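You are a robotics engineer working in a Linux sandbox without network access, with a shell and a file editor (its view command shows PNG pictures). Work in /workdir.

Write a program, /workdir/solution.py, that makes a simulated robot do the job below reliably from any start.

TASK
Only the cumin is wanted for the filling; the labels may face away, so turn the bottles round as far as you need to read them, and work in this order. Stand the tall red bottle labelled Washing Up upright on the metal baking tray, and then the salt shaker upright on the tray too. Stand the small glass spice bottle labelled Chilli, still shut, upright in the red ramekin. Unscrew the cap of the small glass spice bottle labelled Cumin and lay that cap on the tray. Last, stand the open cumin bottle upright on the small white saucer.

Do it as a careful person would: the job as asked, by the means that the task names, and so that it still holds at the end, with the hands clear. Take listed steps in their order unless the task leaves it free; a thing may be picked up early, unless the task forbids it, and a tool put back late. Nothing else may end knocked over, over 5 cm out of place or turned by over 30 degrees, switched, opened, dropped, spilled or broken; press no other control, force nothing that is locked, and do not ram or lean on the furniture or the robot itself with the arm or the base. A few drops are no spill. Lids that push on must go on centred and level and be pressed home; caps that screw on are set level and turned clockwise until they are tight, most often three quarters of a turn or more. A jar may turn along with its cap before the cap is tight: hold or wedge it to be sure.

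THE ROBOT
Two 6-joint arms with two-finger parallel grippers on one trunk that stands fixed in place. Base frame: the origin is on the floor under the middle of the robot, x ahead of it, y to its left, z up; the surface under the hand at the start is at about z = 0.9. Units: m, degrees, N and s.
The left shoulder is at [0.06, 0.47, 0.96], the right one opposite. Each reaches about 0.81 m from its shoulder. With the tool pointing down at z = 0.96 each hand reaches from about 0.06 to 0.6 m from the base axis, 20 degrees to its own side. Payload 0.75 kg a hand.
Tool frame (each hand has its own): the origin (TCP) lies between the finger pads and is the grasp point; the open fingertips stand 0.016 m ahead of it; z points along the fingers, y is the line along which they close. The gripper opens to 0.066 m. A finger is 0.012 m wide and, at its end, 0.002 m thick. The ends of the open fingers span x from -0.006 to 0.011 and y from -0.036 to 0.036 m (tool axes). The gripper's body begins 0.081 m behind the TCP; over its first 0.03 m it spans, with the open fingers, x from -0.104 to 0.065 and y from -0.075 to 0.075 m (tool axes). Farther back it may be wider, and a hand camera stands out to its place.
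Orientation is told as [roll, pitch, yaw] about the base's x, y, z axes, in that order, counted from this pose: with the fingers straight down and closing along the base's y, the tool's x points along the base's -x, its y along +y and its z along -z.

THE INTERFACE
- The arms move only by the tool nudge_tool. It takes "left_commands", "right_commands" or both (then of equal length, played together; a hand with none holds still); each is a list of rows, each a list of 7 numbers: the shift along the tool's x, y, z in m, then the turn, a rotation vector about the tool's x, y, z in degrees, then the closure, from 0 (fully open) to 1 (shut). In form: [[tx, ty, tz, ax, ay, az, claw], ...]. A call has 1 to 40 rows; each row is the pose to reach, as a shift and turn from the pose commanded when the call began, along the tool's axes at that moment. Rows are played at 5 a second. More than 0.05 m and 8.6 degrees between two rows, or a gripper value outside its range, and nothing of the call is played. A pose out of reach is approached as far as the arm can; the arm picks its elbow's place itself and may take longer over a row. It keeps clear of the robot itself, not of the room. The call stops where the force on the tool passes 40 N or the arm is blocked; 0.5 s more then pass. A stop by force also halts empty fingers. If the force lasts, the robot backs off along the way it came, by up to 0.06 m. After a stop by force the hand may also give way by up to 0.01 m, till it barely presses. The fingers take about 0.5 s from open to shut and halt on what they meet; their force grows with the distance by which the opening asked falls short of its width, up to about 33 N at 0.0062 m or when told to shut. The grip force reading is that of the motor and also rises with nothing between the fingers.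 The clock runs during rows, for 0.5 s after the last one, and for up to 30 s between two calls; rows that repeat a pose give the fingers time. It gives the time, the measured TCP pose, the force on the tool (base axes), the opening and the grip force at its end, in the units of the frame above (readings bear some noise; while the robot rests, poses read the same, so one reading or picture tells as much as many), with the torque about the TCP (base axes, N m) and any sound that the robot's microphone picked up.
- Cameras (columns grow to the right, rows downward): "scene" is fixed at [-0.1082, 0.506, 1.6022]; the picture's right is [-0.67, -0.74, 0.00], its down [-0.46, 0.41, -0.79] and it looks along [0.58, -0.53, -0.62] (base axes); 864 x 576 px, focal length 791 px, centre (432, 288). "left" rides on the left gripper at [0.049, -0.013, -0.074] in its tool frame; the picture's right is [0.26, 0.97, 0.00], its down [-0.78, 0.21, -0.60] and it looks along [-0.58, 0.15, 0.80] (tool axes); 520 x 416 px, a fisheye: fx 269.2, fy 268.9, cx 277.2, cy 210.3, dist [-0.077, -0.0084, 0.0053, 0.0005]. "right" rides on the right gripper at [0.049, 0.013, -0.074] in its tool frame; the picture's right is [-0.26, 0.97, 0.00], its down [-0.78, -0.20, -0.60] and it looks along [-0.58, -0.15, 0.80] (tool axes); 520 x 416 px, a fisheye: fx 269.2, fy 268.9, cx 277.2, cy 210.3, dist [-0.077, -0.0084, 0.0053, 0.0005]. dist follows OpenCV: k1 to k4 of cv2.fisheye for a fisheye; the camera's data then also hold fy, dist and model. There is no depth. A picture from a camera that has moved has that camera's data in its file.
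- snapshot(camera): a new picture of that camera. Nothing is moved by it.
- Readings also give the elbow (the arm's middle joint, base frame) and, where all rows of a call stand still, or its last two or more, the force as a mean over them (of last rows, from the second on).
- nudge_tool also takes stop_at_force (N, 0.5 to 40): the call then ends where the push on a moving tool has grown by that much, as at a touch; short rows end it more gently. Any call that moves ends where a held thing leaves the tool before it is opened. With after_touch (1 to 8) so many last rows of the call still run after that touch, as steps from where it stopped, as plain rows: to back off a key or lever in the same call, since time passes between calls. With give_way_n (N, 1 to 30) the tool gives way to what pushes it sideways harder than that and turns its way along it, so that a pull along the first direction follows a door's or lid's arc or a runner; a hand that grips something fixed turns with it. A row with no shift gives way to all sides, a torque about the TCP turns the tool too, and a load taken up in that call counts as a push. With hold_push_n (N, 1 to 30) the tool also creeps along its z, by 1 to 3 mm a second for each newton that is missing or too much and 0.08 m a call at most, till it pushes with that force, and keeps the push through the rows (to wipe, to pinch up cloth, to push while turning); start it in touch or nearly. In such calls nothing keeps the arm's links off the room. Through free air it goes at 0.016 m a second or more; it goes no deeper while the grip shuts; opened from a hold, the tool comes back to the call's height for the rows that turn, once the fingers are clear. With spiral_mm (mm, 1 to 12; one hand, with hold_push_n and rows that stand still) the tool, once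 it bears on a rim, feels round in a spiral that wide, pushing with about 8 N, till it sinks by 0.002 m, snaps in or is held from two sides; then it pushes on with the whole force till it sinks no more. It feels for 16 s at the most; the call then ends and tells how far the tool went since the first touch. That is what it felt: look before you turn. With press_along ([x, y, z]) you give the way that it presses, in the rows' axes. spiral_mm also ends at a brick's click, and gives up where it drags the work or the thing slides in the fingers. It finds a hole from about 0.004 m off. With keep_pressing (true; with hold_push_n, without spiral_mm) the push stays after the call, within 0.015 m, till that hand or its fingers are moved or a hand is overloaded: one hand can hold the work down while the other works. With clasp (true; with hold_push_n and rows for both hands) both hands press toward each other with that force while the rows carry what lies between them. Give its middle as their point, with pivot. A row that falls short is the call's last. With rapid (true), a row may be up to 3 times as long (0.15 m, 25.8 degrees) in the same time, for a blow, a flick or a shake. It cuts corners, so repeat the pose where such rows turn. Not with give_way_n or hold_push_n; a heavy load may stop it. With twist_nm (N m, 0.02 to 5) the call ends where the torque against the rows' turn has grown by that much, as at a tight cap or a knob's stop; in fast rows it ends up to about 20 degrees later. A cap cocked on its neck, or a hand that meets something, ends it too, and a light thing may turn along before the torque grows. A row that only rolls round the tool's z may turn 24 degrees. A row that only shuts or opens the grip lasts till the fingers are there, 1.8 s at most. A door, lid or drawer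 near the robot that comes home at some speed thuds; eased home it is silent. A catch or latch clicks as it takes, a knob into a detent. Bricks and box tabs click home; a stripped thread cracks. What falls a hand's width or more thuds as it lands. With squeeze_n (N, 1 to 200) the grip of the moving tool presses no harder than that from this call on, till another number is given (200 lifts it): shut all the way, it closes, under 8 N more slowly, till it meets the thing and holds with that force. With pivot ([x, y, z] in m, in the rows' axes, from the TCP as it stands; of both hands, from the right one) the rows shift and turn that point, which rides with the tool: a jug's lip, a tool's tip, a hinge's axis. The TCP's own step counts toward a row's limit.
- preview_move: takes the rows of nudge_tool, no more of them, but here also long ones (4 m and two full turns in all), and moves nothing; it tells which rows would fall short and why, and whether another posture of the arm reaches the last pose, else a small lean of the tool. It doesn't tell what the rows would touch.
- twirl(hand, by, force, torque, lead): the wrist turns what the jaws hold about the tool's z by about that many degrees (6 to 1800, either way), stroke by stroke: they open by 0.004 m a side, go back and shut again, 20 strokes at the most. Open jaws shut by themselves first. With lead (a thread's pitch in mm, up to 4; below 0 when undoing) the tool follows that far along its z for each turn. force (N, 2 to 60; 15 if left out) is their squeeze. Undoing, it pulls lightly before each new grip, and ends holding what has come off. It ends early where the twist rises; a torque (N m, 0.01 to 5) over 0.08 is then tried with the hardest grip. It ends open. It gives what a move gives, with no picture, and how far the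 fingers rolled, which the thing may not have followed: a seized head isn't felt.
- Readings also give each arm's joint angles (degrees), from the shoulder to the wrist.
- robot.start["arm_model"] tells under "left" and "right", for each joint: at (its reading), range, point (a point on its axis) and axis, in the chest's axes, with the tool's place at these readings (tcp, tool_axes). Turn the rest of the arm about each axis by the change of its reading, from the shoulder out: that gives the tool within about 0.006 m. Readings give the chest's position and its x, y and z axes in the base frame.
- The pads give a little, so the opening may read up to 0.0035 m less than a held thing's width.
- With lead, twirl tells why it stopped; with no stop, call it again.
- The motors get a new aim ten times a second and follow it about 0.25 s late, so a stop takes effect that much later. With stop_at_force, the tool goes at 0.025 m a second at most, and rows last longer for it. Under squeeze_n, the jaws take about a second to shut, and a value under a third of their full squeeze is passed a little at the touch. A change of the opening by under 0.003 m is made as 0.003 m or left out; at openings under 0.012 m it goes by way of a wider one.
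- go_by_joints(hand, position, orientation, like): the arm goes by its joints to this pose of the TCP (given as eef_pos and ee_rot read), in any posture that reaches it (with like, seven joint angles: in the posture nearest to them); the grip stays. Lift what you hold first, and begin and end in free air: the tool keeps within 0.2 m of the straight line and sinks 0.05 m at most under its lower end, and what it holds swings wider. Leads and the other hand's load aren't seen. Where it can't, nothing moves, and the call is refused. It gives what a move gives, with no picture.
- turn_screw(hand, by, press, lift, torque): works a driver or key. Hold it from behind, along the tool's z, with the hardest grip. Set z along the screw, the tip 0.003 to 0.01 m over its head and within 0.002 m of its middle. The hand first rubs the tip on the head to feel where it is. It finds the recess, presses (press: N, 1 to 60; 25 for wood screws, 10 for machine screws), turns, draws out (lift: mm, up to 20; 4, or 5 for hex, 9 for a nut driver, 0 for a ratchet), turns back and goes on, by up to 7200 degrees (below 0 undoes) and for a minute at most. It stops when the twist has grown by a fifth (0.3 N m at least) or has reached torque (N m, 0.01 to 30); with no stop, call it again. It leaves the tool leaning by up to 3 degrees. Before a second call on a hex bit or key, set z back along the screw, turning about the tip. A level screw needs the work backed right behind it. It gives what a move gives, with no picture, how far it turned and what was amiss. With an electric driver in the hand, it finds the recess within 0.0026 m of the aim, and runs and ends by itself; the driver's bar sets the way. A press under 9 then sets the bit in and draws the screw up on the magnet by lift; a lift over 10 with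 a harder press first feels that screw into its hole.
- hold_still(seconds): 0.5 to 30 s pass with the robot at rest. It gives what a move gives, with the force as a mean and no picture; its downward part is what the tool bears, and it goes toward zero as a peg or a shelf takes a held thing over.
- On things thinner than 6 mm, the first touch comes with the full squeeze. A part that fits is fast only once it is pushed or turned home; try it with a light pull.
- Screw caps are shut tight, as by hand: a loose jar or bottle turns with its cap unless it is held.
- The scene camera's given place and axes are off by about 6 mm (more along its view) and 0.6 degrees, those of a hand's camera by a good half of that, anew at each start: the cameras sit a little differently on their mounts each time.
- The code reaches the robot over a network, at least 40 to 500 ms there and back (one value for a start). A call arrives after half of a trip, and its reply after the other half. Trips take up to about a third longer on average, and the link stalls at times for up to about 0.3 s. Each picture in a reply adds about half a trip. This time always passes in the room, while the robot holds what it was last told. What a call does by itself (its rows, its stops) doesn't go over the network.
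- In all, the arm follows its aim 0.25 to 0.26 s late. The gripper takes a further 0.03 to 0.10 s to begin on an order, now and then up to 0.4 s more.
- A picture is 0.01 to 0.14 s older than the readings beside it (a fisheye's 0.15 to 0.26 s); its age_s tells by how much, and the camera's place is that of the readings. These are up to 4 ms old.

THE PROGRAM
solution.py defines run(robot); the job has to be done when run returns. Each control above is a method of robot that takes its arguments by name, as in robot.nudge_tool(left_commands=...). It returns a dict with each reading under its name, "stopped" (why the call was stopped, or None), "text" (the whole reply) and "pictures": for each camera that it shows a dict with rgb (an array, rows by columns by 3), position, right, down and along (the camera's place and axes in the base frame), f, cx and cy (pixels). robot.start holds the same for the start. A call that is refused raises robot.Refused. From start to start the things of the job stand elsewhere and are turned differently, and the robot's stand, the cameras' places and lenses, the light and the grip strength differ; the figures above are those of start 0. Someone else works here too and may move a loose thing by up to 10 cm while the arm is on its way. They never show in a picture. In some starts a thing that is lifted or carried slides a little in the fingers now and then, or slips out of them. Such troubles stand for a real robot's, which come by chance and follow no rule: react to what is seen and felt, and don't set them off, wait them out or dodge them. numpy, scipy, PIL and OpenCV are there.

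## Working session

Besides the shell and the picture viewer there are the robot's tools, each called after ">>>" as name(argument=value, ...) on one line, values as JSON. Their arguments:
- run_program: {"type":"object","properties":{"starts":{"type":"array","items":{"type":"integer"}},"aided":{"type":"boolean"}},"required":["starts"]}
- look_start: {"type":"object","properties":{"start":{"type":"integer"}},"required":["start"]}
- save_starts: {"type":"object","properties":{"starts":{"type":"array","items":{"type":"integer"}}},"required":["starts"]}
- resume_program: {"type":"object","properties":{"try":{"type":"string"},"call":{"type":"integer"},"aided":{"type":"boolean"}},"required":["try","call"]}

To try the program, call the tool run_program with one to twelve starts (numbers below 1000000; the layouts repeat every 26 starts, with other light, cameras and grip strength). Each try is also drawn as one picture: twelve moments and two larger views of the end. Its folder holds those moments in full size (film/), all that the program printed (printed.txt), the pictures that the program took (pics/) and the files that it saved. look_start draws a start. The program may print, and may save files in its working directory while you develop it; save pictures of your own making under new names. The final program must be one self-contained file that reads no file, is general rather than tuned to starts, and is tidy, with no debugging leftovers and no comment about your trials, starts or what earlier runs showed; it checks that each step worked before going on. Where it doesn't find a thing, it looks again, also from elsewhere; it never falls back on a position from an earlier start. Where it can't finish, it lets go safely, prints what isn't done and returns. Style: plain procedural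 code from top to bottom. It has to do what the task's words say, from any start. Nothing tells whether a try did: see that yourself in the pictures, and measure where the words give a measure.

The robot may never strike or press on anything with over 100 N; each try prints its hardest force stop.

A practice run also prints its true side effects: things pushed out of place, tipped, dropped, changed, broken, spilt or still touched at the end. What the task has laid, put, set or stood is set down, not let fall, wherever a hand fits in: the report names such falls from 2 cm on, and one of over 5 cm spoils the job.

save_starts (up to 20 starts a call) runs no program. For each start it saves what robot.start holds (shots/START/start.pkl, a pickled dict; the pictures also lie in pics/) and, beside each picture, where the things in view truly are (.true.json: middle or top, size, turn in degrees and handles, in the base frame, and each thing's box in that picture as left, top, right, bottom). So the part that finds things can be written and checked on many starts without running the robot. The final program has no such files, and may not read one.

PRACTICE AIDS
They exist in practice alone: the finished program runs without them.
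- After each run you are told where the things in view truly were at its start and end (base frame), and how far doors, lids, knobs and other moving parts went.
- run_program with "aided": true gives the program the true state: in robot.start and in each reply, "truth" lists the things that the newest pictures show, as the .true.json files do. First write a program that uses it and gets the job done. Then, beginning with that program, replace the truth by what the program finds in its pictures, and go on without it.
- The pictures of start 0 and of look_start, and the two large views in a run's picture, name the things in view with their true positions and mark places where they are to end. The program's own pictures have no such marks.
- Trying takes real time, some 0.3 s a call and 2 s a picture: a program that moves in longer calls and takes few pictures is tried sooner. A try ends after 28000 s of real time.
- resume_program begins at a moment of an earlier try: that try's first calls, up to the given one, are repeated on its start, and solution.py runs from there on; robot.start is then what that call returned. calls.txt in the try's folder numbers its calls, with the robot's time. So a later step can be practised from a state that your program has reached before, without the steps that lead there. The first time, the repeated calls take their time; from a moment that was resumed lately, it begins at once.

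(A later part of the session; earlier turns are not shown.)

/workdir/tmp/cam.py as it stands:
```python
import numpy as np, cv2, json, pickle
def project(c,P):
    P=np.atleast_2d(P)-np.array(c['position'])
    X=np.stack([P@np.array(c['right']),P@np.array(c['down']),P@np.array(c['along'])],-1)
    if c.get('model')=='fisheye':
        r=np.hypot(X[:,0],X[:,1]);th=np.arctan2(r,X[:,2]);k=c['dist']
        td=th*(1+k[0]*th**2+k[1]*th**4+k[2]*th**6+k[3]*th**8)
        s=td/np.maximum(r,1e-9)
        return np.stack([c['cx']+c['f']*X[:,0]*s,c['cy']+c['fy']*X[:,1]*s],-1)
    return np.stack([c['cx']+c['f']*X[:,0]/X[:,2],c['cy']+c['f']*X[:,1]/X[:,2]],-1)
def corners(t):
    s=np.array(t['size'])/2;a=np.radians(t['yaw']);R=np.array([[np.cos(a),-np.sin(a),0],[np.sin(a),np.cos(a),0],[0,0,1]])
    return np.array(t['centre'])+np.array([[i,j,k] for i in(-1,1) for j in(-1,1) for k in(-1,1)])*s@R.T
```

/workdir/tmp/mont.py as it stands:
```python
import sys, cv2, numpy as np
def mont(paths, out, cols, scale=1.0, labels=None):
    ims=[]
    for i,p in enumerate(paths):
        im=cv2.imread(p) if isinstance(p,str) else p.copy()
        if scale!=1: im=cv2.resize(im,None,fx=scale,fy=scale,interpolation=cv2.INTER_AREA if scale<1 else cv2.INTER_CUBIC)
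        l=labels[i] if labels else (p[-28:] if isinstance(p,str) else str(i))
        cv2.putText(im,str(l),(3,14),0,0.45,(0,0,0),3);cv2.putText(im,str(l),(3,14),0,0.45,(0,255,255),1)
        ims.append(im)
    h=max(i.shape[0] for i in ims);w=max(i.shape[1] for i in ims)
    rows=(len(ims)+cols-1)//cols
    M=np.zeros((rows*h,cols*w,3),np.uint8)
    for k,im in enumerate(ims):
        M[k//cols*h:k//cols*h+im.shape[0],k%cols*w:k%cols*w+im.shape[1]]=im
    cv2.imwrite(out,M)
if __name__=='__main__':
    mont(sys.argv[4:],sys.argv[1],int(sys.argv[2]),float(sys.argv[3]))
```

>>> run_program(starts=[0], aided=true)

```text
start 0: the program ran to its end; ended at 9 s after 8 calls; force stops 0; side effects: none; picture: runs/003_start0/film.png
truly, at the start (base frame, m): washing-up liquid middle [0.36, 0.327, 1.012], turned 112.0 degrees; baking tray middle [0.66, 0.23, 0.909], turned -90.0 degrees; salt shaker middle [0.38, 0.21, 0.944], turned 90.0 degrees; spice jar middle [0.473, 0.101, 0.95], turned 132.0 degrees; ramekin middle [0.58, -0.05, 0.923], turned -90.0 degrees; spice jar middle [0.352, 0.114, 0.95], turned -95.0 degrees; saucer middle [0.43, -0.11, 0.91], turned -90.0 degrees; lid middle [0.352, 0.114, 0.994], turned -95.0 degrees; lid middle [0.473, 0.101, 0.994], turned 132.0 degrees; dough scrap middle [0.602, -0.595, 0.904]; dough round middle [0.624, -0.554, 0.906]; round dough cutter middle [0.652, -0.482, 0.925], turned -83.0 degrees; top left chest drawer middle [0.498, 0.175, 0.78], slid to 0.0 (shut 0.0, open 0.475); dough round middle [0.634, -0.614, 0.905]
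truly, at the end (base frame, m): washing-up liquid middle [0.36, 0.327, 1.012], turned 112.0 degrees; baking tray middle [0.66, 0.23, 0.909], turned -90.0 degrees; salt shaker middle [0.38, 0.21, 0.944], turned 90.0 degrees; spice jar middle [0.473, 0.101, 0.95], turned 132.0 degrees; ramekin middle [0.58, -0.05, 0.923], turned -90.0 degrees; spice jar middle [0.352, 0.114, 0.95], turned -95.0 degrees; saucer middle [0.43, -0.11, 0.91], turned -90.0 degrees; lid middle [0.352, 0.114, 0.994], turned -95.0 degrees; lid middle [0.473, 0.101, 0.994], turned 132.0 degrees
truly, parts that move: top left chest drawer slides from 0 (shut) to 475 (open) mm: 0 at the start, 0 to 0 on the way, 0 at the end
t_ee_rot', 'right_ft_force', 'right_mean force', 'right_ft_torque', 'right_width', 'right_gripper_force', 'right_joint angles', 'right_elbow', "left joints allow a turn about the tool's z of", "right joints allow a turn about the tool's z of", 'chest position', 'chest axes', 'truth', 'pictures']) dict_keys([])
time: 7.0
left_eef_pos: [0.4048, 0.2967, 1.2399]
left_ee_rot: [-0.2, -38.3, -30.1]
left_ft_force: [10.9, -6.5, 13.0]
left_mean force: [10.54, -6.56, 13.0]
left_ft_torque: [0.28, 0.38, 0.01]
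left_width: 0.033
left_gripper_force: 0.0
left_joint angles: [24.9, -12.6, 0.0, 76.7, 3.4, 77.7, -4.8]
left_elbow: [0.0529, 0.4729, 1.2658]
right_eef_pos: [0.299, -0.47, 1.2178]
right_ee_rot: [-0.1, 0.2, 0.2]
right_ft_force: [-5.0, 1.0, -6.9]
right_mean force: [-8.63, -0.4, -12.57]
right_ft_torque: [-0.04, 0.01, -0.02]
right_width: 0.0
right_gripper_force: 25.0
right_joint angles: [0.1, -14.8, 0.0, 74.3, -0.1, 120.7, -0.2]
right_elbow: [0.0408, -0.47, 1.265]
left joints allow a turn about the tool's z of: [170.0, -180.0]
right joints allow a turn about the tool's z of: [170.0, -170.0]
chest position: [0.0002, 0.0, 0.9602]
chest axes: [[1.0, 0.0, 0.0], [0.0, 1.0, 0.0], [0.0, 0.0, 1.0]]
2.284320116043091 dict_keys(['stopped', 'text', 'time', 'left_eef_pos', 'left_ee_rot', 'left_ft_force', 'left_mean force', 'left_ft_torque', 'left_width', 'left_gripper_force', 'left_joint angles', 'left_elbow', 'right_eef_pos', 'right_ee_rot', 'right_ft_force', 'right_mean force', 'right_ft_torque', 'right_width', 'right_gripper_force', 'right_joint angles', 'right_elbow', 'chest position', 'chest axes', 'fingers rolled', 'strokes', 'truth', 'pictures']) dict_keys([])
time: 9.1
left_eef_pos: [0.4048, 0.2969, 1.2397]
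left_ee_rot: [-0.2, -38.3, -30.0]
left_ft_force: [8.7, -5.7, 10.6]
left_mean force: [9.55, -5.84, 11.39]
left_ft_torque: [0.24, 0.3, 0.07]
left_width: 0.033
left_gripper_force: 0.2
left_joint angles: [24.9, -12.6, 0.0, 76.8, 3.4, 77.7, -4.8]
left_elbow: [0.0529, 0.4729, 1.2658]
right_eef_pos: [0.2991, -0.47, 1.2179]
right_ee_rot: [-0.1, 0.2, 0.2]
right_ft_force: [-4.7, -0.2, -4.7]
right_mean force: [-4.64, 0.18, -5.86]
right_ft_torque: [-0.04, -0.02, 0.01]
right_width: 0.0
right_gripper_force: 25.1
right_joint angles: [0.1, -14.8, 0.0, 74.3, -0.1, 120.7, -0.2]
right_elbow: [0.0408, -0.47, 1.265]
chest position: [0.0002, 0.0, 0.9602]
chest axes: [[1.0, 0.0, 0.0], [0.0, 1.0, 0.0], [0.0, 0.0, 1.0]]
fingers rolled: 0.0
strokes: 0
stopped: the jaws are shut, and hold nothing
```

```bash
cd /workdir; ls -R runs/003_start0; cat runs/003_start0/calls.txt; grep -v -E "^(chest|right_(ft|gr|wi|el)|left_(ft|gr|el))" runs/003_start0/printed.txt | cut -c1-700 | head -120
```

```text
runs/003_start0:
calls.txt
film
film.png
pics
printed.txt
solution.py

runs/003_start0/film:
00_0s.png
01_0s.png
02_0s.png
03_6s.png
04_6s.png
05_6s.png
06_6s.png
07_6s.png
08_6s.png
09_9s.png
10_9s.png
11_9s.png

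runs/003_start0/pics:
000_left.json
000_left.png
000_right.json
000_right.png
000_scene.json
000_scene.png
002_left.json
002_left.png
1 1.2 s nudge_tool
2 1.3 s snapshot
3 2.9 s hold_still
4 3.0 s preview_move
5 4.6 s go_by_joints
6 5.8 s nudge_tool
7 7.0 s nudge_tool
8 9.1 s twirl
['Refused', 'start']
dict_keys(['stopped', 'text', 'time', 'left_eef_pos', 'left_ee_rot', 'left_ft_force', 'left_ft_torque', 'left_width', 'left_gripper_force', 'left_joint angles', 'left_elbow', 'right_eef_pos', 'right_ee_rot', 'right_ft_force', 'right_ft_torque', 'right_width', 'right_gripper_force', 'right_joint angles', 'right_elbow', 'chest position', 'chest axes', 'truth', 'pictures', 'arm_model'])
[{'name': 'washing-up liquid', 'centre': [0.36, 0.327, 1.012], 'size': [0.078, 0.05, 0.225], 'yaw': 112.0, 'tilt': 0, 'foot_top_z': [0.9, 1.125]}, {'name': 'baking tray', 'centre': [0.66, 0.23, 0.909], 'size': [0.39, 0.27, 0.018], 'yaw': -90.0, 'tilt': 0, 'foot_top_z': [0.9, 0.918]}, {'name': 'salt shaker', 'centre': [0.38, 0.21, 0.944], 'size': [0.042, 0.042, 0.088], 'yaw': 90.0, 'tilt': 0, 'foot_top_z': [0.9, 0.988]}, {'name': 'spice jar', 'centre': [0.473, 0.101, 0.95], 'size': [0.043, 0.043, 0.1], 'yaw': 132.0, 'tilt': 0, 'foot_top_z': [0.9, 1.0]}, {'name': 'ramekin', 'centre': [0.58, -0.05, 0.923], 'size': [0.09, 0.088, 0.046], 'yaw': -90.0, 'tilt': 0, 'foot_top_z': [0.9, 0.946]}, {'nam
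1.7005338668823242 dict_keys(['stopped', 'text', 'time', 'left_eef_pos', 'left_ee_rot', 'left_ft_force', 'left_ft_torque', 'left_width', 'left_gripper_force', 'left_joint angles', 'left_elbow', 'right_eef_pos', 'right_ee_rot', 'right_ft_force', 'right_ft_torque', 'right_width', 'right_gripper_force', 'right_joint angles', 'right_elbow', "left joints allow a turn about the tool's z of", 'chest position', 'chest axes', 'truth', 'pictures']) dict_keys([])
time: 1.2
left_eef_pos: [0.3089, 0.2824, 1.2205]
left_ee_rot: [0.0, 0.1, 0.0]
left_width: 0.0659
left_joint angles: [37.0, -0.2, 0.0, 58.0, 0.1, 122.3, 36.9]
right_eef_pos: [0.3007, -0.4702, 1.158]
right_ee_rot: [-0.1, 0.5, 0.1]
right_joint angles: [0.0, -19.2, 0.0, 90.8, -0.1, 109.0, -0.2]
left joints allow a turn about the tool's z of: [210.0, -130.0]
0.7070767879486084 dict_keys(['stopped', 'text', 'taken', 'truth', 'pictures']) dict_keys(['left'])
taken
2.580493211746216 dict_keys(['stopped', 'text', 'time', 'left_eef_pos', 'left_ee_rot', 'left_ft_force', 'left_mean force', 'left_ft_torque', 'left_width', 'left_gripper_force', 'left_joint angles', 'left_elbow', 'right_eef_pos', 'right_ee_rot', 'right_ft_force', 'right_mean force', 'right_ft_torque', 'right_width', 'right_gripper_force', 'right_joint angles', 'right_elbow', 'chest position', 'chest axes', 'truth', 'pictures']) dict_keys([])
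time: 2.9
left_eef_pos: [0.3092, 0.282, 1.2219]
left_ee_rot: [0.0, 0.1, 0.0]
left_mean force: [-10.66, 7.73, -16.51]
left_width: 0.0659
left_joint angles: [36.9, 0.0, 0.0, 57.3, 0.1, 122.7, 36.9]
right_eef_pos: [0.3007, -0.4701, 1.1579]
right_ee_rot: [-0.1, 0.5, 0.2]
right_mean force: [0.45, -0.95, 0.76]
right_joint angles: [0.0, -19.2, 0.0, 90.8, -0.1, 109.0, -0.2]
0.2601637840270996 dict_keys(['stopped', 'text', 'left hand would fall short', 'truth', 'pictures'])
left hand would fall short: row 1 (row 1: joint 5 at its end (1 is at the shoulder); short by 0.45 m and 0.0 degrees; no clear posture reaches the last pose from here)
2.7221426963806152 dict_keys(['stopped', 'text', 'time', 'left_eef_pos', 'left_ee_rot', 'left_ft_force', 'left_ft_torque', 'left_width', 'left_gripper_force', 'left_joint angles', 'left_elbow', 'right_eef_pos', 'right_ee_rot', 'right_ft_force', 'right_ft_torque', 'right_width', 'right_gripper_force', 'right_joint angles', 'right_elbow', 'chest position', 'chest axes', 'truth', 'pictures']) dict_keys([])
time: 4.6
left_eef_pos: [0.4051, 0.2964, 1.2398]
left_ee_rot: [0.0, -38.0, -30.1]
left_width: 0.0659
left_joint angles: [25.0, -12.4, 0.0, 76.4, 3.2, 78.1, -4.7]
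right_eef_pos: [0.3007, -0.4701, 1.1579]
right_ee_rot: [-0.1, 0.5, 0.2]
right_joint angles: [0.0, -19.2, 0.0, 90.8, -0.1, 109.0, -0.2]
1.9250621795654297 dict_keys(['stopped', 'text', 'time', 'left_eef_pos', 'left_ee_rot', 'left_ft_force', 'left_ft_torque', 'left_width', 'left_gripper_force', 'left_joint angles', 'left_elbow', 'right_eef_pos', 'right_ee_rot', 'right_ft_force', 'right_ft_torque', 'right_width', 'right_gripper_force', 'right_joint angles', 'right_elbow', "right joints allow a turn about the tool's z of", 'chest position', 'chest axes', 'truth', 'pictures']) dict_keys([])
time: 5.8
left_eef_pos: [0.4051, 0.2965, 1.2398]
left_ee_rot: [0.0, -38.1, -30.1]
left_width: 0.0659
left_joint angles: [25.0, -12.4, 0.0, 76.5, 3.3, 78.0, -4.7]
right_eef_pos: [0.2984, -0.4703, 1.2162]
right_ee_rot: [-0.1, 0.4, 0.1]
right_joint angles: [0.0, -14.9, 0.0, 74.7, -0.1, 120.6, -0.2]
right joints allow a turn about the tool's z of: [170.0, -170.0]
1.5457091331481934 dict_keys(['stopped', 'text', 'time', 'left_eef_pos', 'left_ee_rot', 'left_ft_force', 'left_mean force', 'left_ft_torque', 'left_width', 'left_gripper_force', 'left_joint angles', 'left_elbow', 'right_eef_pos', 'right_ee_rot', 'right_ft_force', 'right_mean force', 'right_ft_torque', 'right_width', 'right_gripper_force', 'right_joint angles', 'right_elbow', "left joints allow a turn about the tool's z of", "right joints allow a turn about the tool's z of", 'chest position', 'chest axes', 'truth', 'pictures']) dict_keys([])
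time: 7.0
left_eef_pos: [0.4048, 0.2967, 1.2399]
left_ee_rot: [-0.2, -38.3, -30.1]
left_mean force: [10.54, -6.56, 13.0]
left_width: 0.033
left_joint angles: [24.9, -12.6, 0.0, 76.7, 3.4, 77.7, -4.8]
right_eef_pos: [0.299, -0.47, 1.2178]
right_ee_rot: [-0.1, 0.2, 0.2]
right_mean force: [-8.63, -0.4, -12.57]
right_joint angles: [0.1, -14.8, 0.0, 74.3, -0.1, 120.7, -0.2]
left joints allow a turn about the tool's z of: [170.0, -180.0]
right joints allow a turn about the tool's z of: [170.0, -170.0]
2.284320116043091 dict_keys(['stopped', 'text', 'time', 'left_eef_pos', 'left_ee_rot', 'left_ft_force', 'left_mean force', 'left_ft_torque', 'left_width', 'left_gripper_force', 'left_joint angles', 'left_elbow', 'right_eef_pos', 'right_ee_rot', 'right_ft_force', 'right_mean force', 'right_ft_torque', 'right_width', 'right_gripper_force', 'right_joint angles', 'right_elbow', 'chest position', 'chest axes', 'fingers rolled', 'strokes', 'truth', 'pictures']) dict_keys([])
time: 9.1
left_eef_pos: [0.4048, 0.2969, 1.2397]
left_ee_rot: [-0.2, -38.3, -30.0]
left_mean force: [9.55, -5.84, 11.39]
left_width: 0.033
left_joint angles: [24.9, -12.6, 0.0, 76.8, 3.4, 77.7, -4.8]
right_eef_pos: [0.2991, -0.47, 1.2179]
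right_ee_rot: [-0.1, 0.2, 0.2]
right_mean force: [-4.64, 0.18, -5.86]
right_joint angles: [0.1, -14.8, 0.0, 74.3, -0.1, 120.7, -0.2]
fingers rolled: 0.0
strokes: 0
stopped: the jaws are shut, and hold nothing
```

View /workdir/runs/003_start0/film.png

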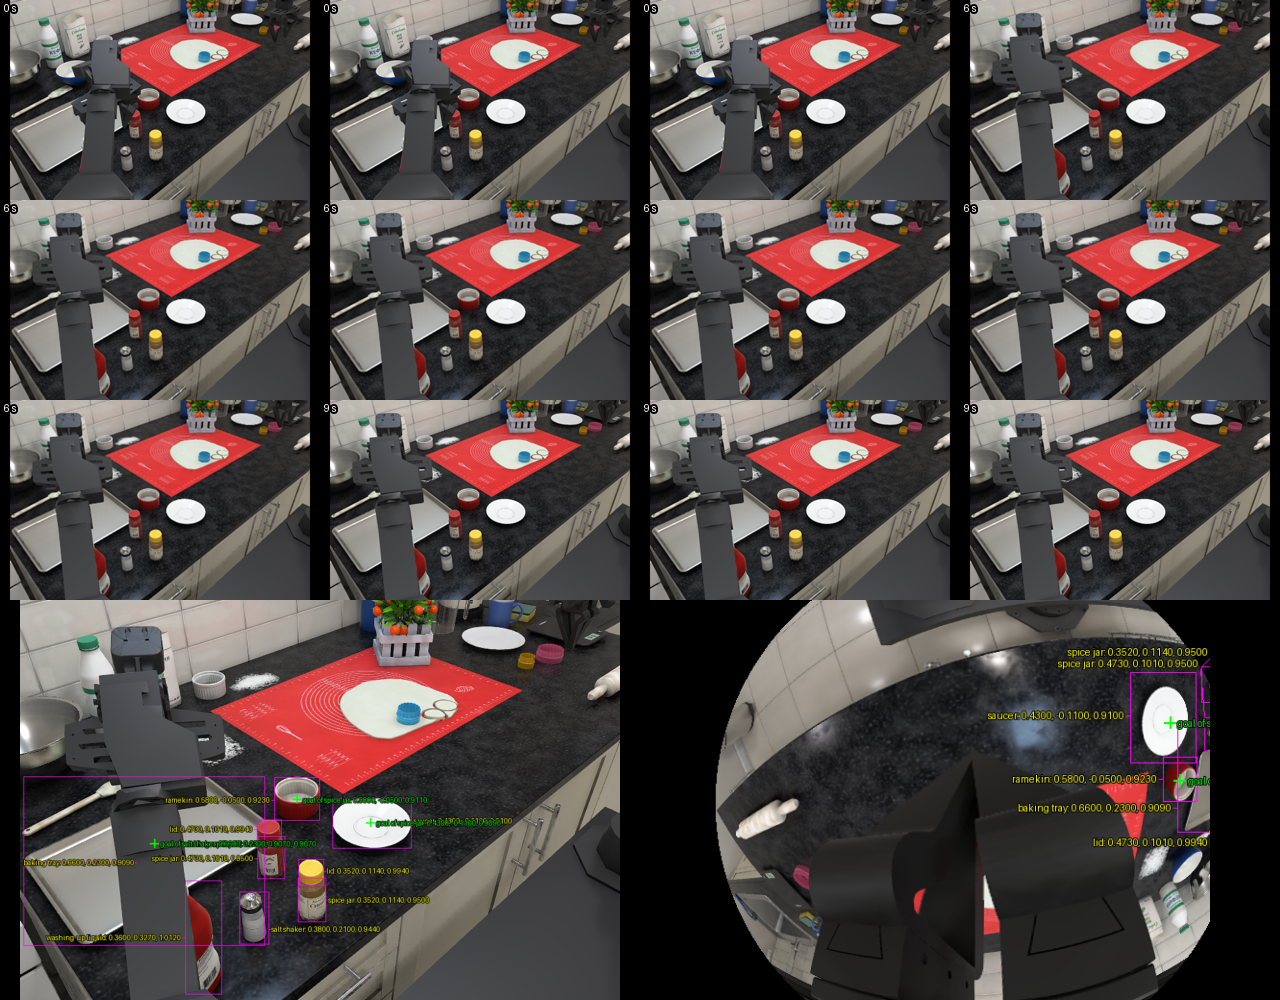

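```bash
cd /workdir; mkdir -p dev; cat > dev/kin.py <<'E'
import numpy as np
from scipy.spatial.transform import Rotation as Rot
R_DOWN = np.diag([-1.0, 1.0, -1.0])
def rot_of(rpy):
    return Rot.from_euler('xyz', rpy, degrees=True).as_matrix() @ R_DOWN
def rpy_of(R):
    return Rot.from_matrix(R @ R_DOWN).as_euler('xyz', degrees=True)
def tool_axes(heading, pitch, roll=0.0):
    """heading: azimuth of fingers; pitch: 90 = straight down, 0 = level"""
    return (Rot.from_euler('z', heading, degrees=True) * Rot.from_euler('y', pitch - 90, degrees=True)).as_matrix() @ R_DOWN @ Rot.from_euler('z', roll, degrees=True).as_matrix()
def fk(m, q, chest=np.array([0,0,0.96])):
    R=np.eye(3); t=np.zeros(3); pts=[];axs=[]
    for i in range(7):
        a=np.array(m['axis'][i],float); p=np.array(m['point'][i])
        pts.append(R@p+t+chest); axs.append(R@a)
        if np.linalg.norm(a)<.5: continue
        Q=Rot.from_rotvec(a/np.linalg.norm(a)*np.radians(q[i]-m['at'][i])).as_matrix()
        t=R@(p-Q@p)+t; R=R@Q
    return R@np.array(m['tcp'])+t+chest, R@np.array(m['tool_axes']).T, np.array(pts), np.array(axs)
E
cat > dev/exp1.py <<'E'
import pickle
LOG=[]
def pose(r,h): return np.array(r[h+'_eef_pos']), rot_of(r[h+'_ee_rot'])
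S={}
def move(robot,h,p,R,claw=0,hold=2,step=0.035,**kw):
    p0,R0=S['cmd'][h]
    d=R0.T@(np.array(p)-p0); w=Rot.from_matrix(R0.T@R).as_rotvec(degrees=True)
    n=max(1,int(np.ceil(max(np.linalg.norm(d)/step,np.linalg.norm(w)/7))))
    rows=[list(d*i/n)+list(w*i/n)+[claw] for i in range(1,n+1)]
    rows+= [rows[-1]]*hold
    r=robot.nudge_tool(**{h+'_commands':rows},**kw)
    S['cmd'][h]=(np.array(p),R); S['r']=r
    pm,Rm=pose(r,h)
    print(h,np.round(p,3),'err mm',np.round((pm-p)*1000,1),'deg',np.round(Rot.from_matrix(Rm@R.T).as_rotvec(degrees=True),1),r[h+'_ft_force'],r[h+'_joint angles'],r['stopped'])
    return r
def snap(robot,h):
    s=robot.snapshot(camera=h)
    LOG.append(dict(cam=h,pic=s['pictures'][h],r={k:v for k,v in S['r'].items() if k!='pictures'},truth=s.get('truth')))
def run(robot):
    S['r']=robot.start
    S['cmd']={h:pose(robot.start,h) for h in('left','right')}
    p,R=S['cmd']['left']; move(robot,'left',[p[0],p[1],1.2],R)
    p,R=S['cmd']['right']; move(robot,'right',[0.3,-0.47,1.2],R)
    for h,sg in (('left',1),('right',-1)):
        for (x,y,z,pitch,roll) in [(0.33,0.25,1.25,70,0),(0.38,0.15,1.25,60,0),(0.42,0.05,1.25,45,0),(0.42,0.05,1.25,25,0),(0.42,0.05,1.18,45,0),(0.42,0.05,1.18,45,60),(0.42,0.05,1.18,45,-60),
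            (0.36,0.08,1.15,90,0),(0.36,0.08,1.15,90,60),(0.36,0.08,1.15,90,-60),(0.36,0.08,1.08,90,0),(0.38,0.05,1.06,60,0),(0.40,0.02,1.08,30,0),(0.52,0.02,1.08,30,0),(0.58,0.0,1.10,20,0),(0.45,0.05,1.22,40,0),(0.6,0.25,1.22,30,0),(0.4,0.3,1.25,60,0)]:
            y*=sg
            hd=np.degrees(np.arctan2(y-sg*0.47,x-0.06))
            move(robot,h,[x,y,z],tool_axes(hd,pitch,roll),hold=4)
            snap(robot,h)
        move(robot,h,[0.3,sg*0.6,1.25],tool_axes(0,70))
        snap(robot,'scene')
    pickle.dump(dict(log=LOG,start={k:v for k,v in robot.start.items()}),open('log.pkl','wb'))
E
cat dev/kin.py dev/exp1.py > solution.py
```

```text
(no output)
```

>>> run_program(starts=[3,9], aided=true)

```text
start 3: the program ran to its end; ended at 125 s after 78 calls; force stops 0; side effects: none; picture: runs/004_start3/film.png
truly, at the start (base frame, m): washing-up liquid middle [0.433, 0.401, 1.012], turned -7.0 degrees; baking tray middle [0.66, 0.23, 0.909], turned -90.0 degrees; salt shaker middle [0.38, 0.21, 0.944], turned 90.0 degrees; spice jar middle [0.317, 0.015, 0.95], turned 174.0 degrees; ramekin middle [0.58, -0.05, 0.923], turned -90.0 degrees; spice jar middle [0.429, 0.063, 0.95], turned 166.0 degrees; saucer middle [0.43, -0.11, 0.91], turned -90.0 degrees; lid middle [0.317, 0.015, 0.994], turned 174.0 degrees; lid middle [0.429, 0.063, 0.994], turned 166.0 degrees; dough scrap middle [0.602, -0.595, 0.904]; top left chest drawer middle [0.498, 0.175, 0.78], slid to 0.0 (shut 0.0, open 0.475); dough round middle [0.624, -0.554, 0.906]; round dough cutter middle [0.652, -0.482, 0.925], turned -83.0 degrees; dough round middle [0.634, -0.614, 0.905]
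truly, at the end (base frame, m): washing-up liquid middle [0.433, 0.401, 1.012], turned -7.0 degrees; baking tray middle [0.66, 0.23, 0.909], turned -90.0 degrees; salt shaker middle [0.38, 0.21, 0.944], turned 90.0 degrees; spice jar middle [0.317, 0.015, 0.95], turned 174.0 degrees; ramekin middle [0.58, -0.05, 0.923], turned -90.0 degrees; spice jar middle [0.429, 0.063, 0.95], turned 166.0 degrees; saucer middle [0.43, -0.11, 0.91], turned -90.0 degrees; dough scrap middle [0.602, -0.595, 0.904]; dough round middle [0.624, -0.554, 0.906]; dough round middle [0.634, -0.614, 0.905]; round dough cutter middle [0.652, -0.482, 0.925], turned -83.0 degrees; dough sheet middle [0.739, -0.516, 0.904]
truly, parts that move: top left chest drawer slides from 0 (shut) to 475 (open) mm: 0 at the start, 0 to 0 on the way, 0 at the end; cooker oven dial turns from 0 (shut) to 260 (open) degrees: 0 at the start, 0 to 0 on the way, 0 at the end
r mm [-2.   1.9 -3.5] deg [-0.7  0.  -0.2] [-13.6, -15.0, -21.7] [45.7, 10.1, 0.0, 44.2, -0.9, 96.4, 0.5] None
right [ 0.42 -0.05  1.25] err mm [ 1.6  1.7 -5.4] deg [-0.7  0.2 -0.2] [2.0, 2.3, 4.6] [49.5, 23.2, 0.0, 31.1, -0.5, 81.5, 0.1] None
right [ 0.42 -0.05  1.25] err mm [  5.8   7.1 -19. ] deg [-2.1  0.9 -0.1] [14.8, 16.8, 12.2] [49.7, 6.5, 0.0, 69.7, -1.0, 40.9, 0.3] None
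right [ 0.42 -0.05  1.18] err mm [-0.2  0.6 -3.2] deg [-0.5 -0.3 -0.2] [-11.6, -16.3, -13.1] [49.7, 12.6, 0.0, 62.2, -0.8, 60.5, 0.3] None
right [ 0.42 -0.05  1.18] err mm [-1.4  0.8 -3.7] deg [-1.   0.   0.2] [-8.1, -9.5, -7.4] [49.7, 12.7, 0.0, 61.8, -0.5, 61.2, 59.8] None
right [ 0.42 -0.05  1.18] err mm [ 0.3  0.4 -2.9] deg [-0.6  0.  -0.5] [-10.1, -11.8, -9.3] [49.7, 12.8, 0.0, 61.7, -0.9, 61.0, -59.3] None
right [ 0.36 -0.08  1.15] err mm [20.1 10.9  7.2] deg [  5.1 -14.9  18.7] [-5.0, -7.6, -3.1] [54.0, 37.6, 0.0, 13.6, -7.5, 114.5, -21.2] None
right [ 0.36 -0.08  1.15] err mm [19.9 11.3  4.1] deg [  4.8 -14.6  18.8] [-6.0, -8.2, -7.1] [54.1, 36.9, 0.0, 15.6, -7.4, 113.6, 38.8] None
right [ 0.36 -0.08  1.15] err mm [21.3 12.8 -0.1] deg [  4.6 -14.4  18.4] [-5.0, -8.0, -8.2] [54.1, 36.7, 0.0, 17.0, -7.4, 112.7, -80.6] None
right [ 0.36 -0.08  1.08] err mm [39.5 22.9 -8.3] deg [  3.6 -13.6  18.8] [17.6, 24.8, 11.8] [53.1, 30.0, 0.0, 45.5, -6.7, 92.2, -19.3] None
right [ 0.38 -0.05  1.06] err mm [32.1 29.3 -2.7] deg [  3.7 -13.4  18.7] [14.3, 17.9, 5.4] [49.9, 16.6, 0.0, 77.6, 8.0, 45.8, -27.8] None
right [ 0.4  -0.02  1.08] err mm [14.6 31.8 13.1] deg [  4.5 -14.4  19.1] [9.5, 10.8, 1.6] [47.4, 13.5, 0.0, 91.9, 76.5, 19.4, -93.7] None
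right [ 0.52 -0.02  1.08] err mm [ 1.7 63.3 52.6] deg [  4.6 -14.8  18.6] [-20.8, -15.9, -7.3] [43.8, 30.8, 0.0, 58.3, 39.4, 23.7, -51.2] None
right [ 0.58 -0.    1.1 ] err mm [-14.5  79.7  66.3] deg [  5.  -14.5  18.5] [-23.9, -17.4, -6.4] [43.3, 48.3, 0.0, 27.1, 36.5, 26.5, -43.7] None
right [ 0.45 -0.05  1.22] err mm [-6.7 31.5 11.9] deg [  4.4 -13.9  18.6] [18.0, 17.4, 11.5] [45.4, 15.0, 0.0, 57.2, 17.4, 48.3, -29.1] None
right [ 0.6  -0.25  1.22] err mm [39.  82.5 58.7] deg [  5.2 -14.2  18.8] [-23.6, -9.1, -15.9] [22.6, 30.2, 0.0, 31.7, 23.2, 46.5, -24.3] None
right [ 0.4  -0.3   1.25] err mm [72.2 20.8 -5.8] deg [  5.5 -13.8  18.6] [17.2, 7.0, 14.4] [17.8, -1.9, 0.0, 67.3, 16.8, 73.3, -27.2] None
right [ 0.3  -0.6   1.25] err mm [169.4   7.1 -40.8] deg [  5.9 -14.8  18.5] [-13.0, 9.3, -14.1] [-29.2, 2.0, 0.0, 65.7, 27.7, 89.2, -41.9] None

start 9: the program ran to its end; ended at 132 s after 78 calls; force stops 0; side effects: none; picture: runs/004_start9/film.png
truly, at the start (base frame, m): washing-up liquid middle [0.353, 0.325, 1.012], turned 82.0 degrees; baking tray middle [0.66, 0.23, 0.909], turned -90.0 degrees; salt shaker middle [0.38, 0.21, 0.944], turned 90.0 degrees; spice jar middle [0.404, 0.067, 0.95], turned 23.0 degrees; ramekin middle [0.58, -0.05, 0.923], turned -90.0 degrees; spice jar middle [0.467, 0.182, 0.95], turned -27.0 degrees; saucer middle [0.43, -0.11, 0.91], turned -90.0 degrees; lid middle [0.467, 0.182, 0.994], turned -27.0 degrees; lid middle [0.404, 0.067, 0.994], turned 23.0 degrees; dough scrap middle [0.602, -0.595, 0.904]; dough round middle [0.624, -0.554, 0.906]; top left chest drawer middle [0.498, 0.175, 0.78], slid to 0.0 (shut 0.0, open 0.475); round dough cutter middle [0.652, -0.482, 0.925], turned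 -83.0 degrees; dough round middle [0.634, -0.614, 0.905]
truly, at the end (base frame, m): washing-up liquid middle [0.353, 0.325, 1.012], turned 82.0 degrees; baking tray middle [0.66, 0.23, 0.909], turned -90.0 degrees; salt shaker middle [0.38, 0.21, 0.944], turned 90.0 degrees; spice jar middle [0.404, 0.067, 0.95], turned 23.0 degrees; ramekin middle [0.58, -0.05, 0.923], turned -90.0 degrees; spice jar middle [0.467, 0.182, 0.95], turned -27.0 degrees; saucer middle [0.43, -0.11, 0.91], turned -90.0 degrees; dough scrap middle [0.602, -0.595, 0.904]; dough round middle [0.624, -0.554, 0.906]; dough round middle [0.634, -0.614, 0.905]; round dough cutter middle [0.652, -0.482, 0.925], turned -83.0 degrees; dough sheet middle [0.739, -0.516, 0.904]
truly, parts that move: top left chest drawer slides from 0 (shut) to 475 (open) mm: 0 at the start, 0 to 0 on the way, 0 at the end; cooker oven dial turns from 0 (shut) to 260 (open) degrees: 0 at the start, 0 to 0 on the way, 0 at the end
 err mm [-2.6 -0.9 -1.2] deg [-0.8  0.3 -0.2] [-13.4, -13.7, -18.2] [45.4, 10.2, 0.0, 43.3, -0.6, 97.3, 0.2] None
right [ 0.42 -0.05  1.25] err mm [-2.2 -1.4 -4.4] deg [-1.3  0.2 -0.2] [-14.0, -17.9, -17.8] [49.8, 22.0, 0.0, 32.6, -0.9, 81.6, 0.1] None
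right [ 0.42 -0.05  1.25] err mm [  3.1   8.  -17.5] deg [-1.9  1.   0.3] [12.6, 14.6, 11.3] [49.8, 6.3, 0.0, 69.8, -0.4, 41.0, -0.1] None
right [ 0.42 -0.05  1.18] err mm [-1.8  0.5 -5.2] deg [-0.7  0.1  0.2] [-12.0, -14.0, -12.6] [49.7, 12.5, 0.0, 62.5, -0.3, 60.7, -0.1] None
right [ 0.42 -0.05  1.18] err mm [-0.5  0.5 -4.3] deg [-1.  -0.2  0.2] [-4.6, -4.7, -0.9] [49.7, 12.7, 0.0, 62.0, -0.6, 60.9, 59.7] None
right [ 0.42 -0.05  1.18] err mm [-0.3  0.7 -3.6] deg [-1.  -0.1  0.1] [-2.6, -3.0, -0.3] [49.7, 12.9, 0.0, 61.6, -0.8, 61.2, -60.0] None
right [ 0.36 -0.08  1.15] err mm [20.2 10.   5.5] deg [  4.8 -14.7  18.5] [-6.5, -9.2, -6.8] [54.0, 36.6, 0.0, 15.8, -7.5, 113.6, -20.9] None
right [ 0.36 -0.08  1.15] err mm [21.7 13.2  0.3] deg [  4.5 -14.4  18.6] [1.9, 2.6, 1.0] [54.1, 38.8, 0.0, 12.7, -7.6, 114.9, 38.9] None
right [ 0.36 -0.08  1.15] err mm [19.6 10.9  6.2] deg [  5.  -14.7  18.1] [1.1, 0.7, 2.2] [54.1, 37.7, 0.0, 13.5, -7.6, 114.7, -80.5] None
right [ 0.36 -0.08  1.08] err mm [37.6 23.6 -7.7] deg [  3.7 -13.5  18.7] [17.4, 24.7, 11.3] [53.2, 29.9, 0.0, 45.4, -6.6, 92.5, -19.1] None
right [ 0.38 -0.05  1.06] err mm [29.8 29.  -0.2] deg [  3.7 -13.3  18.4] [10.7, 13.7, 3.6] [50.1, 16.2, 0.0, 77.6, 7.7, 46.1, -27.1] None
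right [ 0.4  -0.02  1.08] err mm [14.  32.   9.3] deg [  4.2 -13.6  18.7] [9.7, 10.4, 0.5] [47.6, 13.6, 0.0, 92.1, 75.1, 19.1, -91.9] None
right [ 0.52 -0.02  1.08] err mm [ 1.7 63.  50. ] deg [  4.5 -14.6  18.5] [-19.1, -14.8, -5.9] [43.8, 30.7, 0.0, 58.8, 39.1, 23.5, -50.8] None
right [ 0.58 -0.    1.1 ] err mm [-12.3  82.9  52. ] deg [  4.1 -13.3  18.8] [-14.2, -8.6, -4.3] [43.4, 49.8, 0.0, 26.1, 35.4, 27.4, -42.6] None
right [ 0.45 -0.05  1.22] err mm [-4.6 32.9 10.9] deg [  4.1 -13.8  18.1] [17.7, 15.0, 10.8] [45.5, 15.5, 0.0, 56.4, 16.5, 48.5, -28.4] None
right [ 0.6  -0.25  1.22] err mm [37.5 83.2 54.7] deg [  5.2 -14.1  18.6] [-23.3, -8.7, -14.3] [22.8, 28.9, 0.0, 34.6, 23.3, 45.0, -24.6] None
right [ 0.4  -0.3   1.25] err mm [68.1 23.6 -7. ] deg [  5.2 -13.3  18.3] [6.9, 4.2, 3.9] [18.8, -2.3, 0.0, 67.7, 15.8, 73.4, -26.0] None
right [ 0.3  -0.6   1.25] err mm [165.2   7.5 -41.1] deg [  5.9 -14.5  17.9] [-12.4, 9.5, -14.4] [-29.4, 1.1, 0.0, 66.8, 27.4, 89.0, -41.6] None
```

```bash
cd /workdir; ls runs/004_start3 | head; head -24 runs/004_start3/printed.txt; python3 tmp/mont.py tmp/a.png 4 0.9 $(ls runs/004_start3/pics/*left.png | sed -n '2,5p;9p;12,16p;18,19p')
```

```text
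calls.txt
film
film.png
log.pkl
pics
printed.txt
solution.py
left [0.29  0.204 1.2  ] err mm [-1.8  1.7 -0.1] deg [-0.2 -0.1  0. ] [-12.0, 13.3, -17.2] [49.1, 5.6, 0.0, 55.1, 0.0, 119.6, 49.1] None
right [ 0.3  -0.47  1.2 ] err mm [ 0.1  0.  -0.3] deg [0. 0. 0.] [-10.8, 0.4, -16.3] [0.0, -16.2, 0.0, 79.6, 0.0, 117.1, 0.1] None
left [0.33 0.25 1.25] err mm [ 4.7 -2.9 -5.7] deg [0.4 1.  0.1] [12.2, -10.3, 16.8] [38.8, -3.4, 0.0, 58.9, 0.4, 105.5, -0.1] None
left [0.38 0.15 1.25] err mm [-2.7  4.4  0.8] deg [-0.1  0.3  0.3] [-8.3, 9.2, -11.0] [44.8, 9.0, 0.0, 44.8, 0.2, 96.3, 0.1] None
left [0.42 0.05 1.25] err mm [-2.4  2.9  3.5] deg [0.3 0.3 0.1] [-13.5, 18.5, -17.4] [49.4, 22.6, 0.0, 30.1, -0.1, 82.7, 0.2] None
left [0.42 0.05 1.25] err mm [  4.   -5.4 -14.6] deg [1.2 1.  0.1] [14.7, -15.6, 10.5] [49.5, 5.9, 0.0, 70.1, -0.2, 40.7, 0.2] None
left [0.42 0.05 1.18] err mm [-3.6  2.7  1.9] deg [-0.1  0.2 -0. ] [-12.3, 14.6, -13.4] [49.5, 11.7, 0.0, 62.5, 0.1, 60.9, 0.2] None
left [0.42 0.05 1.18] err mm [-2.1  0.9  1.9] deg [-0.1  0.  -0.1] [-7.8, 8.6, -7.4] [49.5, 12.1, 0.0, 62.0, 0.1, 60.8, -60.0] None
left [0.42 0.05 1.18] err mm [-2.3  0.4  3.1] deg [-0.1 -0.1 -0.4] [-8.2, 7.6, -5.0] [49.5, 12.2, 0.0, 61.6, 0.3, 61.1, 59.5] None
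left [0.36 0.08 1.15] err mm [20.5 -7.8  5.9] deg [-14.7  -2.1  19.3] [3.7, -3.0, 3.1] [48.9, 36.9, 0.0, 15.1, 6.3, 114.4, 19.2] None
left [0.36 0.08 1.15] err mm [19.1 -9.5  5.7] deg [-14.6  -2.2  19.3] [-4.4, 5.6, -4.9] [49.2, 36.8, 0.0, 15.3, 6.1, 114.2, -40.7] None
left [0.36 0.08 1.15] err mm [17.3 -7.9 11.3] deg [-15.   -2.5  18.7] [-4.9, 4.9, -2.7] [49.2, 37.1, 0.0, 13.3, 6.2, 115.3, 78.9] None
left [0.36 0.08 1.08] err mm [ 27.4 -28.9  -5.9] deg [-13.3  -1.5  19.5] [10.5, -11.5, 3.0] [50.0, 29.4, 0.0, 45.8, 5.4, 92.6, 17.8] None
left [0.38 0.05 1.06] err mm [ 37.2 -24.2   2.9] deg [-13.1  -1.5  19.2] [13.9, -17.1, 4.9] [53.3, 16.3, 0.0, 77.1, -8.4, 46.5, 25.8] None
left [0.4  0.02 1.08] err mm [43.8 -8.7 13.6] deg [-13.9  -2.   19.4] [8.5, -13.8, 1.1] [55.9, 13.3, 0.0, 92.3, -77.1, 18.2, 91.8] None
left [0.52 0.02 1.08] err mm [29.2 31.1 25.8] deg [-14.9  -2.   18.7] [-12.0, 13.8, -3.1] [44.7, 21.1, 0.0, 77.8, -51.3, 17.4, 66.4] None
left [0.58 0.   1.1 ] err mm [30.7 59.2 31.9] deg [-14.6  -2.1  19.1] [-11.7, 10.3, 2.5] [41.0, 28.8, 0.0, 66.5, -70.8, 15.8, 84.1] None
left [0.45 0.05 1.22] err mm [24.3 39.2 -5. ] deg [-13.2  -1.3  19.3] [3.0, -1.7, -6.2] [46.2, 8.0, 0.0, 69.0, -14.7, 45.0, 27.8] None
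left [0.6  0.25 1.22] err mm [-53.2  68.3 -51.1] deg [-14.4  -0.8  19.2] [14.9, -7.0, 6.3] [21.2, -5.3, 0.0, 97.2, -24.0, 25.7, 41.9] None
left [0.4  0.3  1.25] err mm [-60.6   8.4 -58.2] deg [-14.2  -1.6  19. ] [3.8, 0.1, -7.3] [32.8, -27.0, 0.0, 98.5, -4.8, 71.1, 29.0] None
left [0.3  0.6  1.25] err mm [-154.8  -51.2 -130.4] deg [-14.8  -2.9  18.9] [3.7, -3.2, 4.4] [-88.0, -47.8, 0.0, 119.3, 26.5, 112.5, -56.9] None
right [ 0.33 -0.25  1.25] err mm [-3.7 -0.3 -0.2] deg [-0.6  0.3 -0.3] [-11.1, -9.6, -17.4] [39.8, -4.7, 0.0, 59.2, -0.6, 106.2, 0.6] None
right [ 0.38 -0.15  1.25] err mm [-2.   1.9 -3.5] deg [-0.7  0.  -0.2] [-13.6, -15.0, -21.7] [45.7, 10.1, 0.0, 44.2, -0.9, 96.4, 0.5] None
right [ 0.42 -0.05  1.25] err mm [ 1.6  1.7 -5.4] deg [-0.7  0.2 -0.2] [2.0, 2.3, 4.6] [49.5, 23.2, 0.0, 31.1, -0.5, 81.5, 0.1] None
```

View /workdir/tmp/a.png

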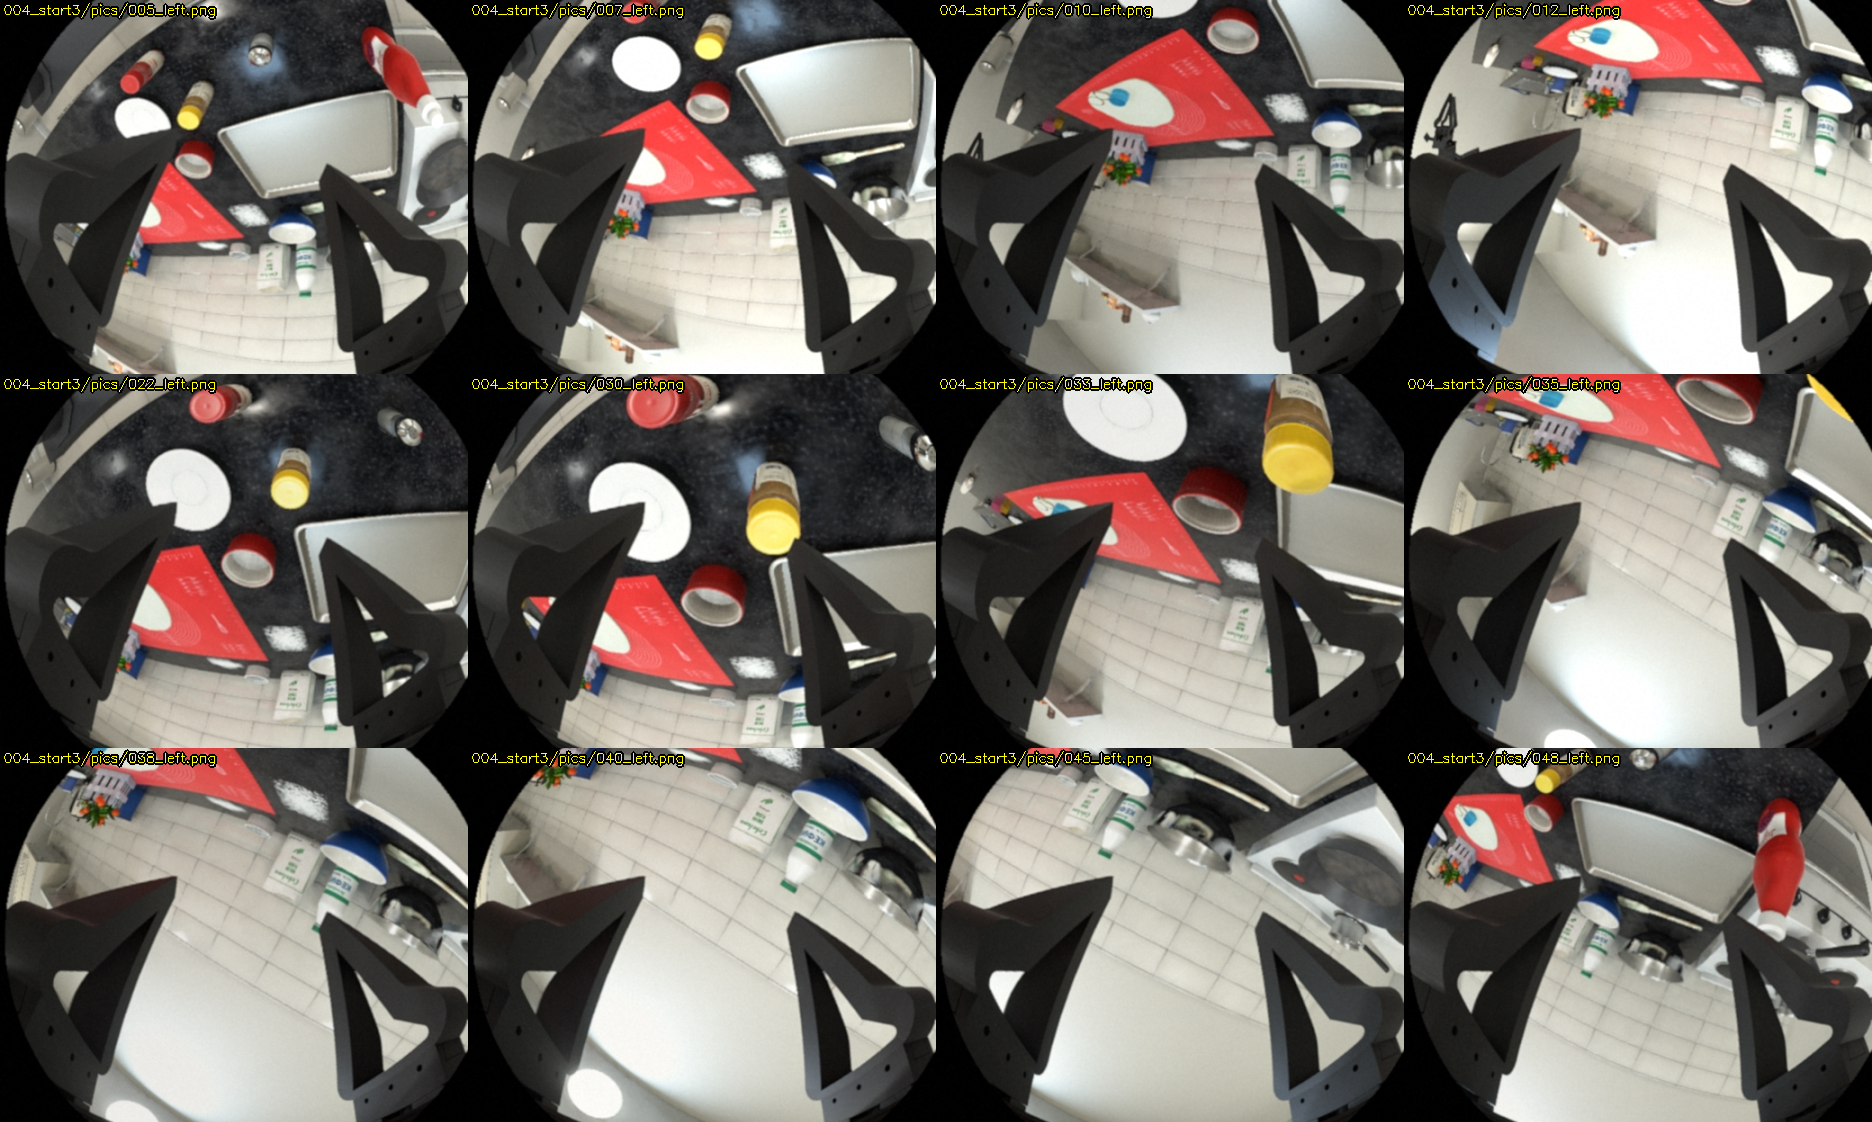

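```bash
cd /workdir; python3 - <<'E'
import sys; sys.path.insert(0,'tmp')
from cam import *
from mont import mont
ims=[]
for s,(x0,y0,x1,y1) in [(8,(290,240,590,540)),(26,(140,280,560,530)),(34,(100,200,500,560)),(17,(390,130,700,440))]:
    im=cv2.imread(f'shots/{s}/pics/000_scene.png')[y0:y1,x0:x1]
    ims.append(cv2.resize(im,None,fx=2.4,fy=2.4,interpolation=cv2.INTER_CUBIC))
mont(ims,'tmp/a.png',2)
E
```

```text
(no output)
```

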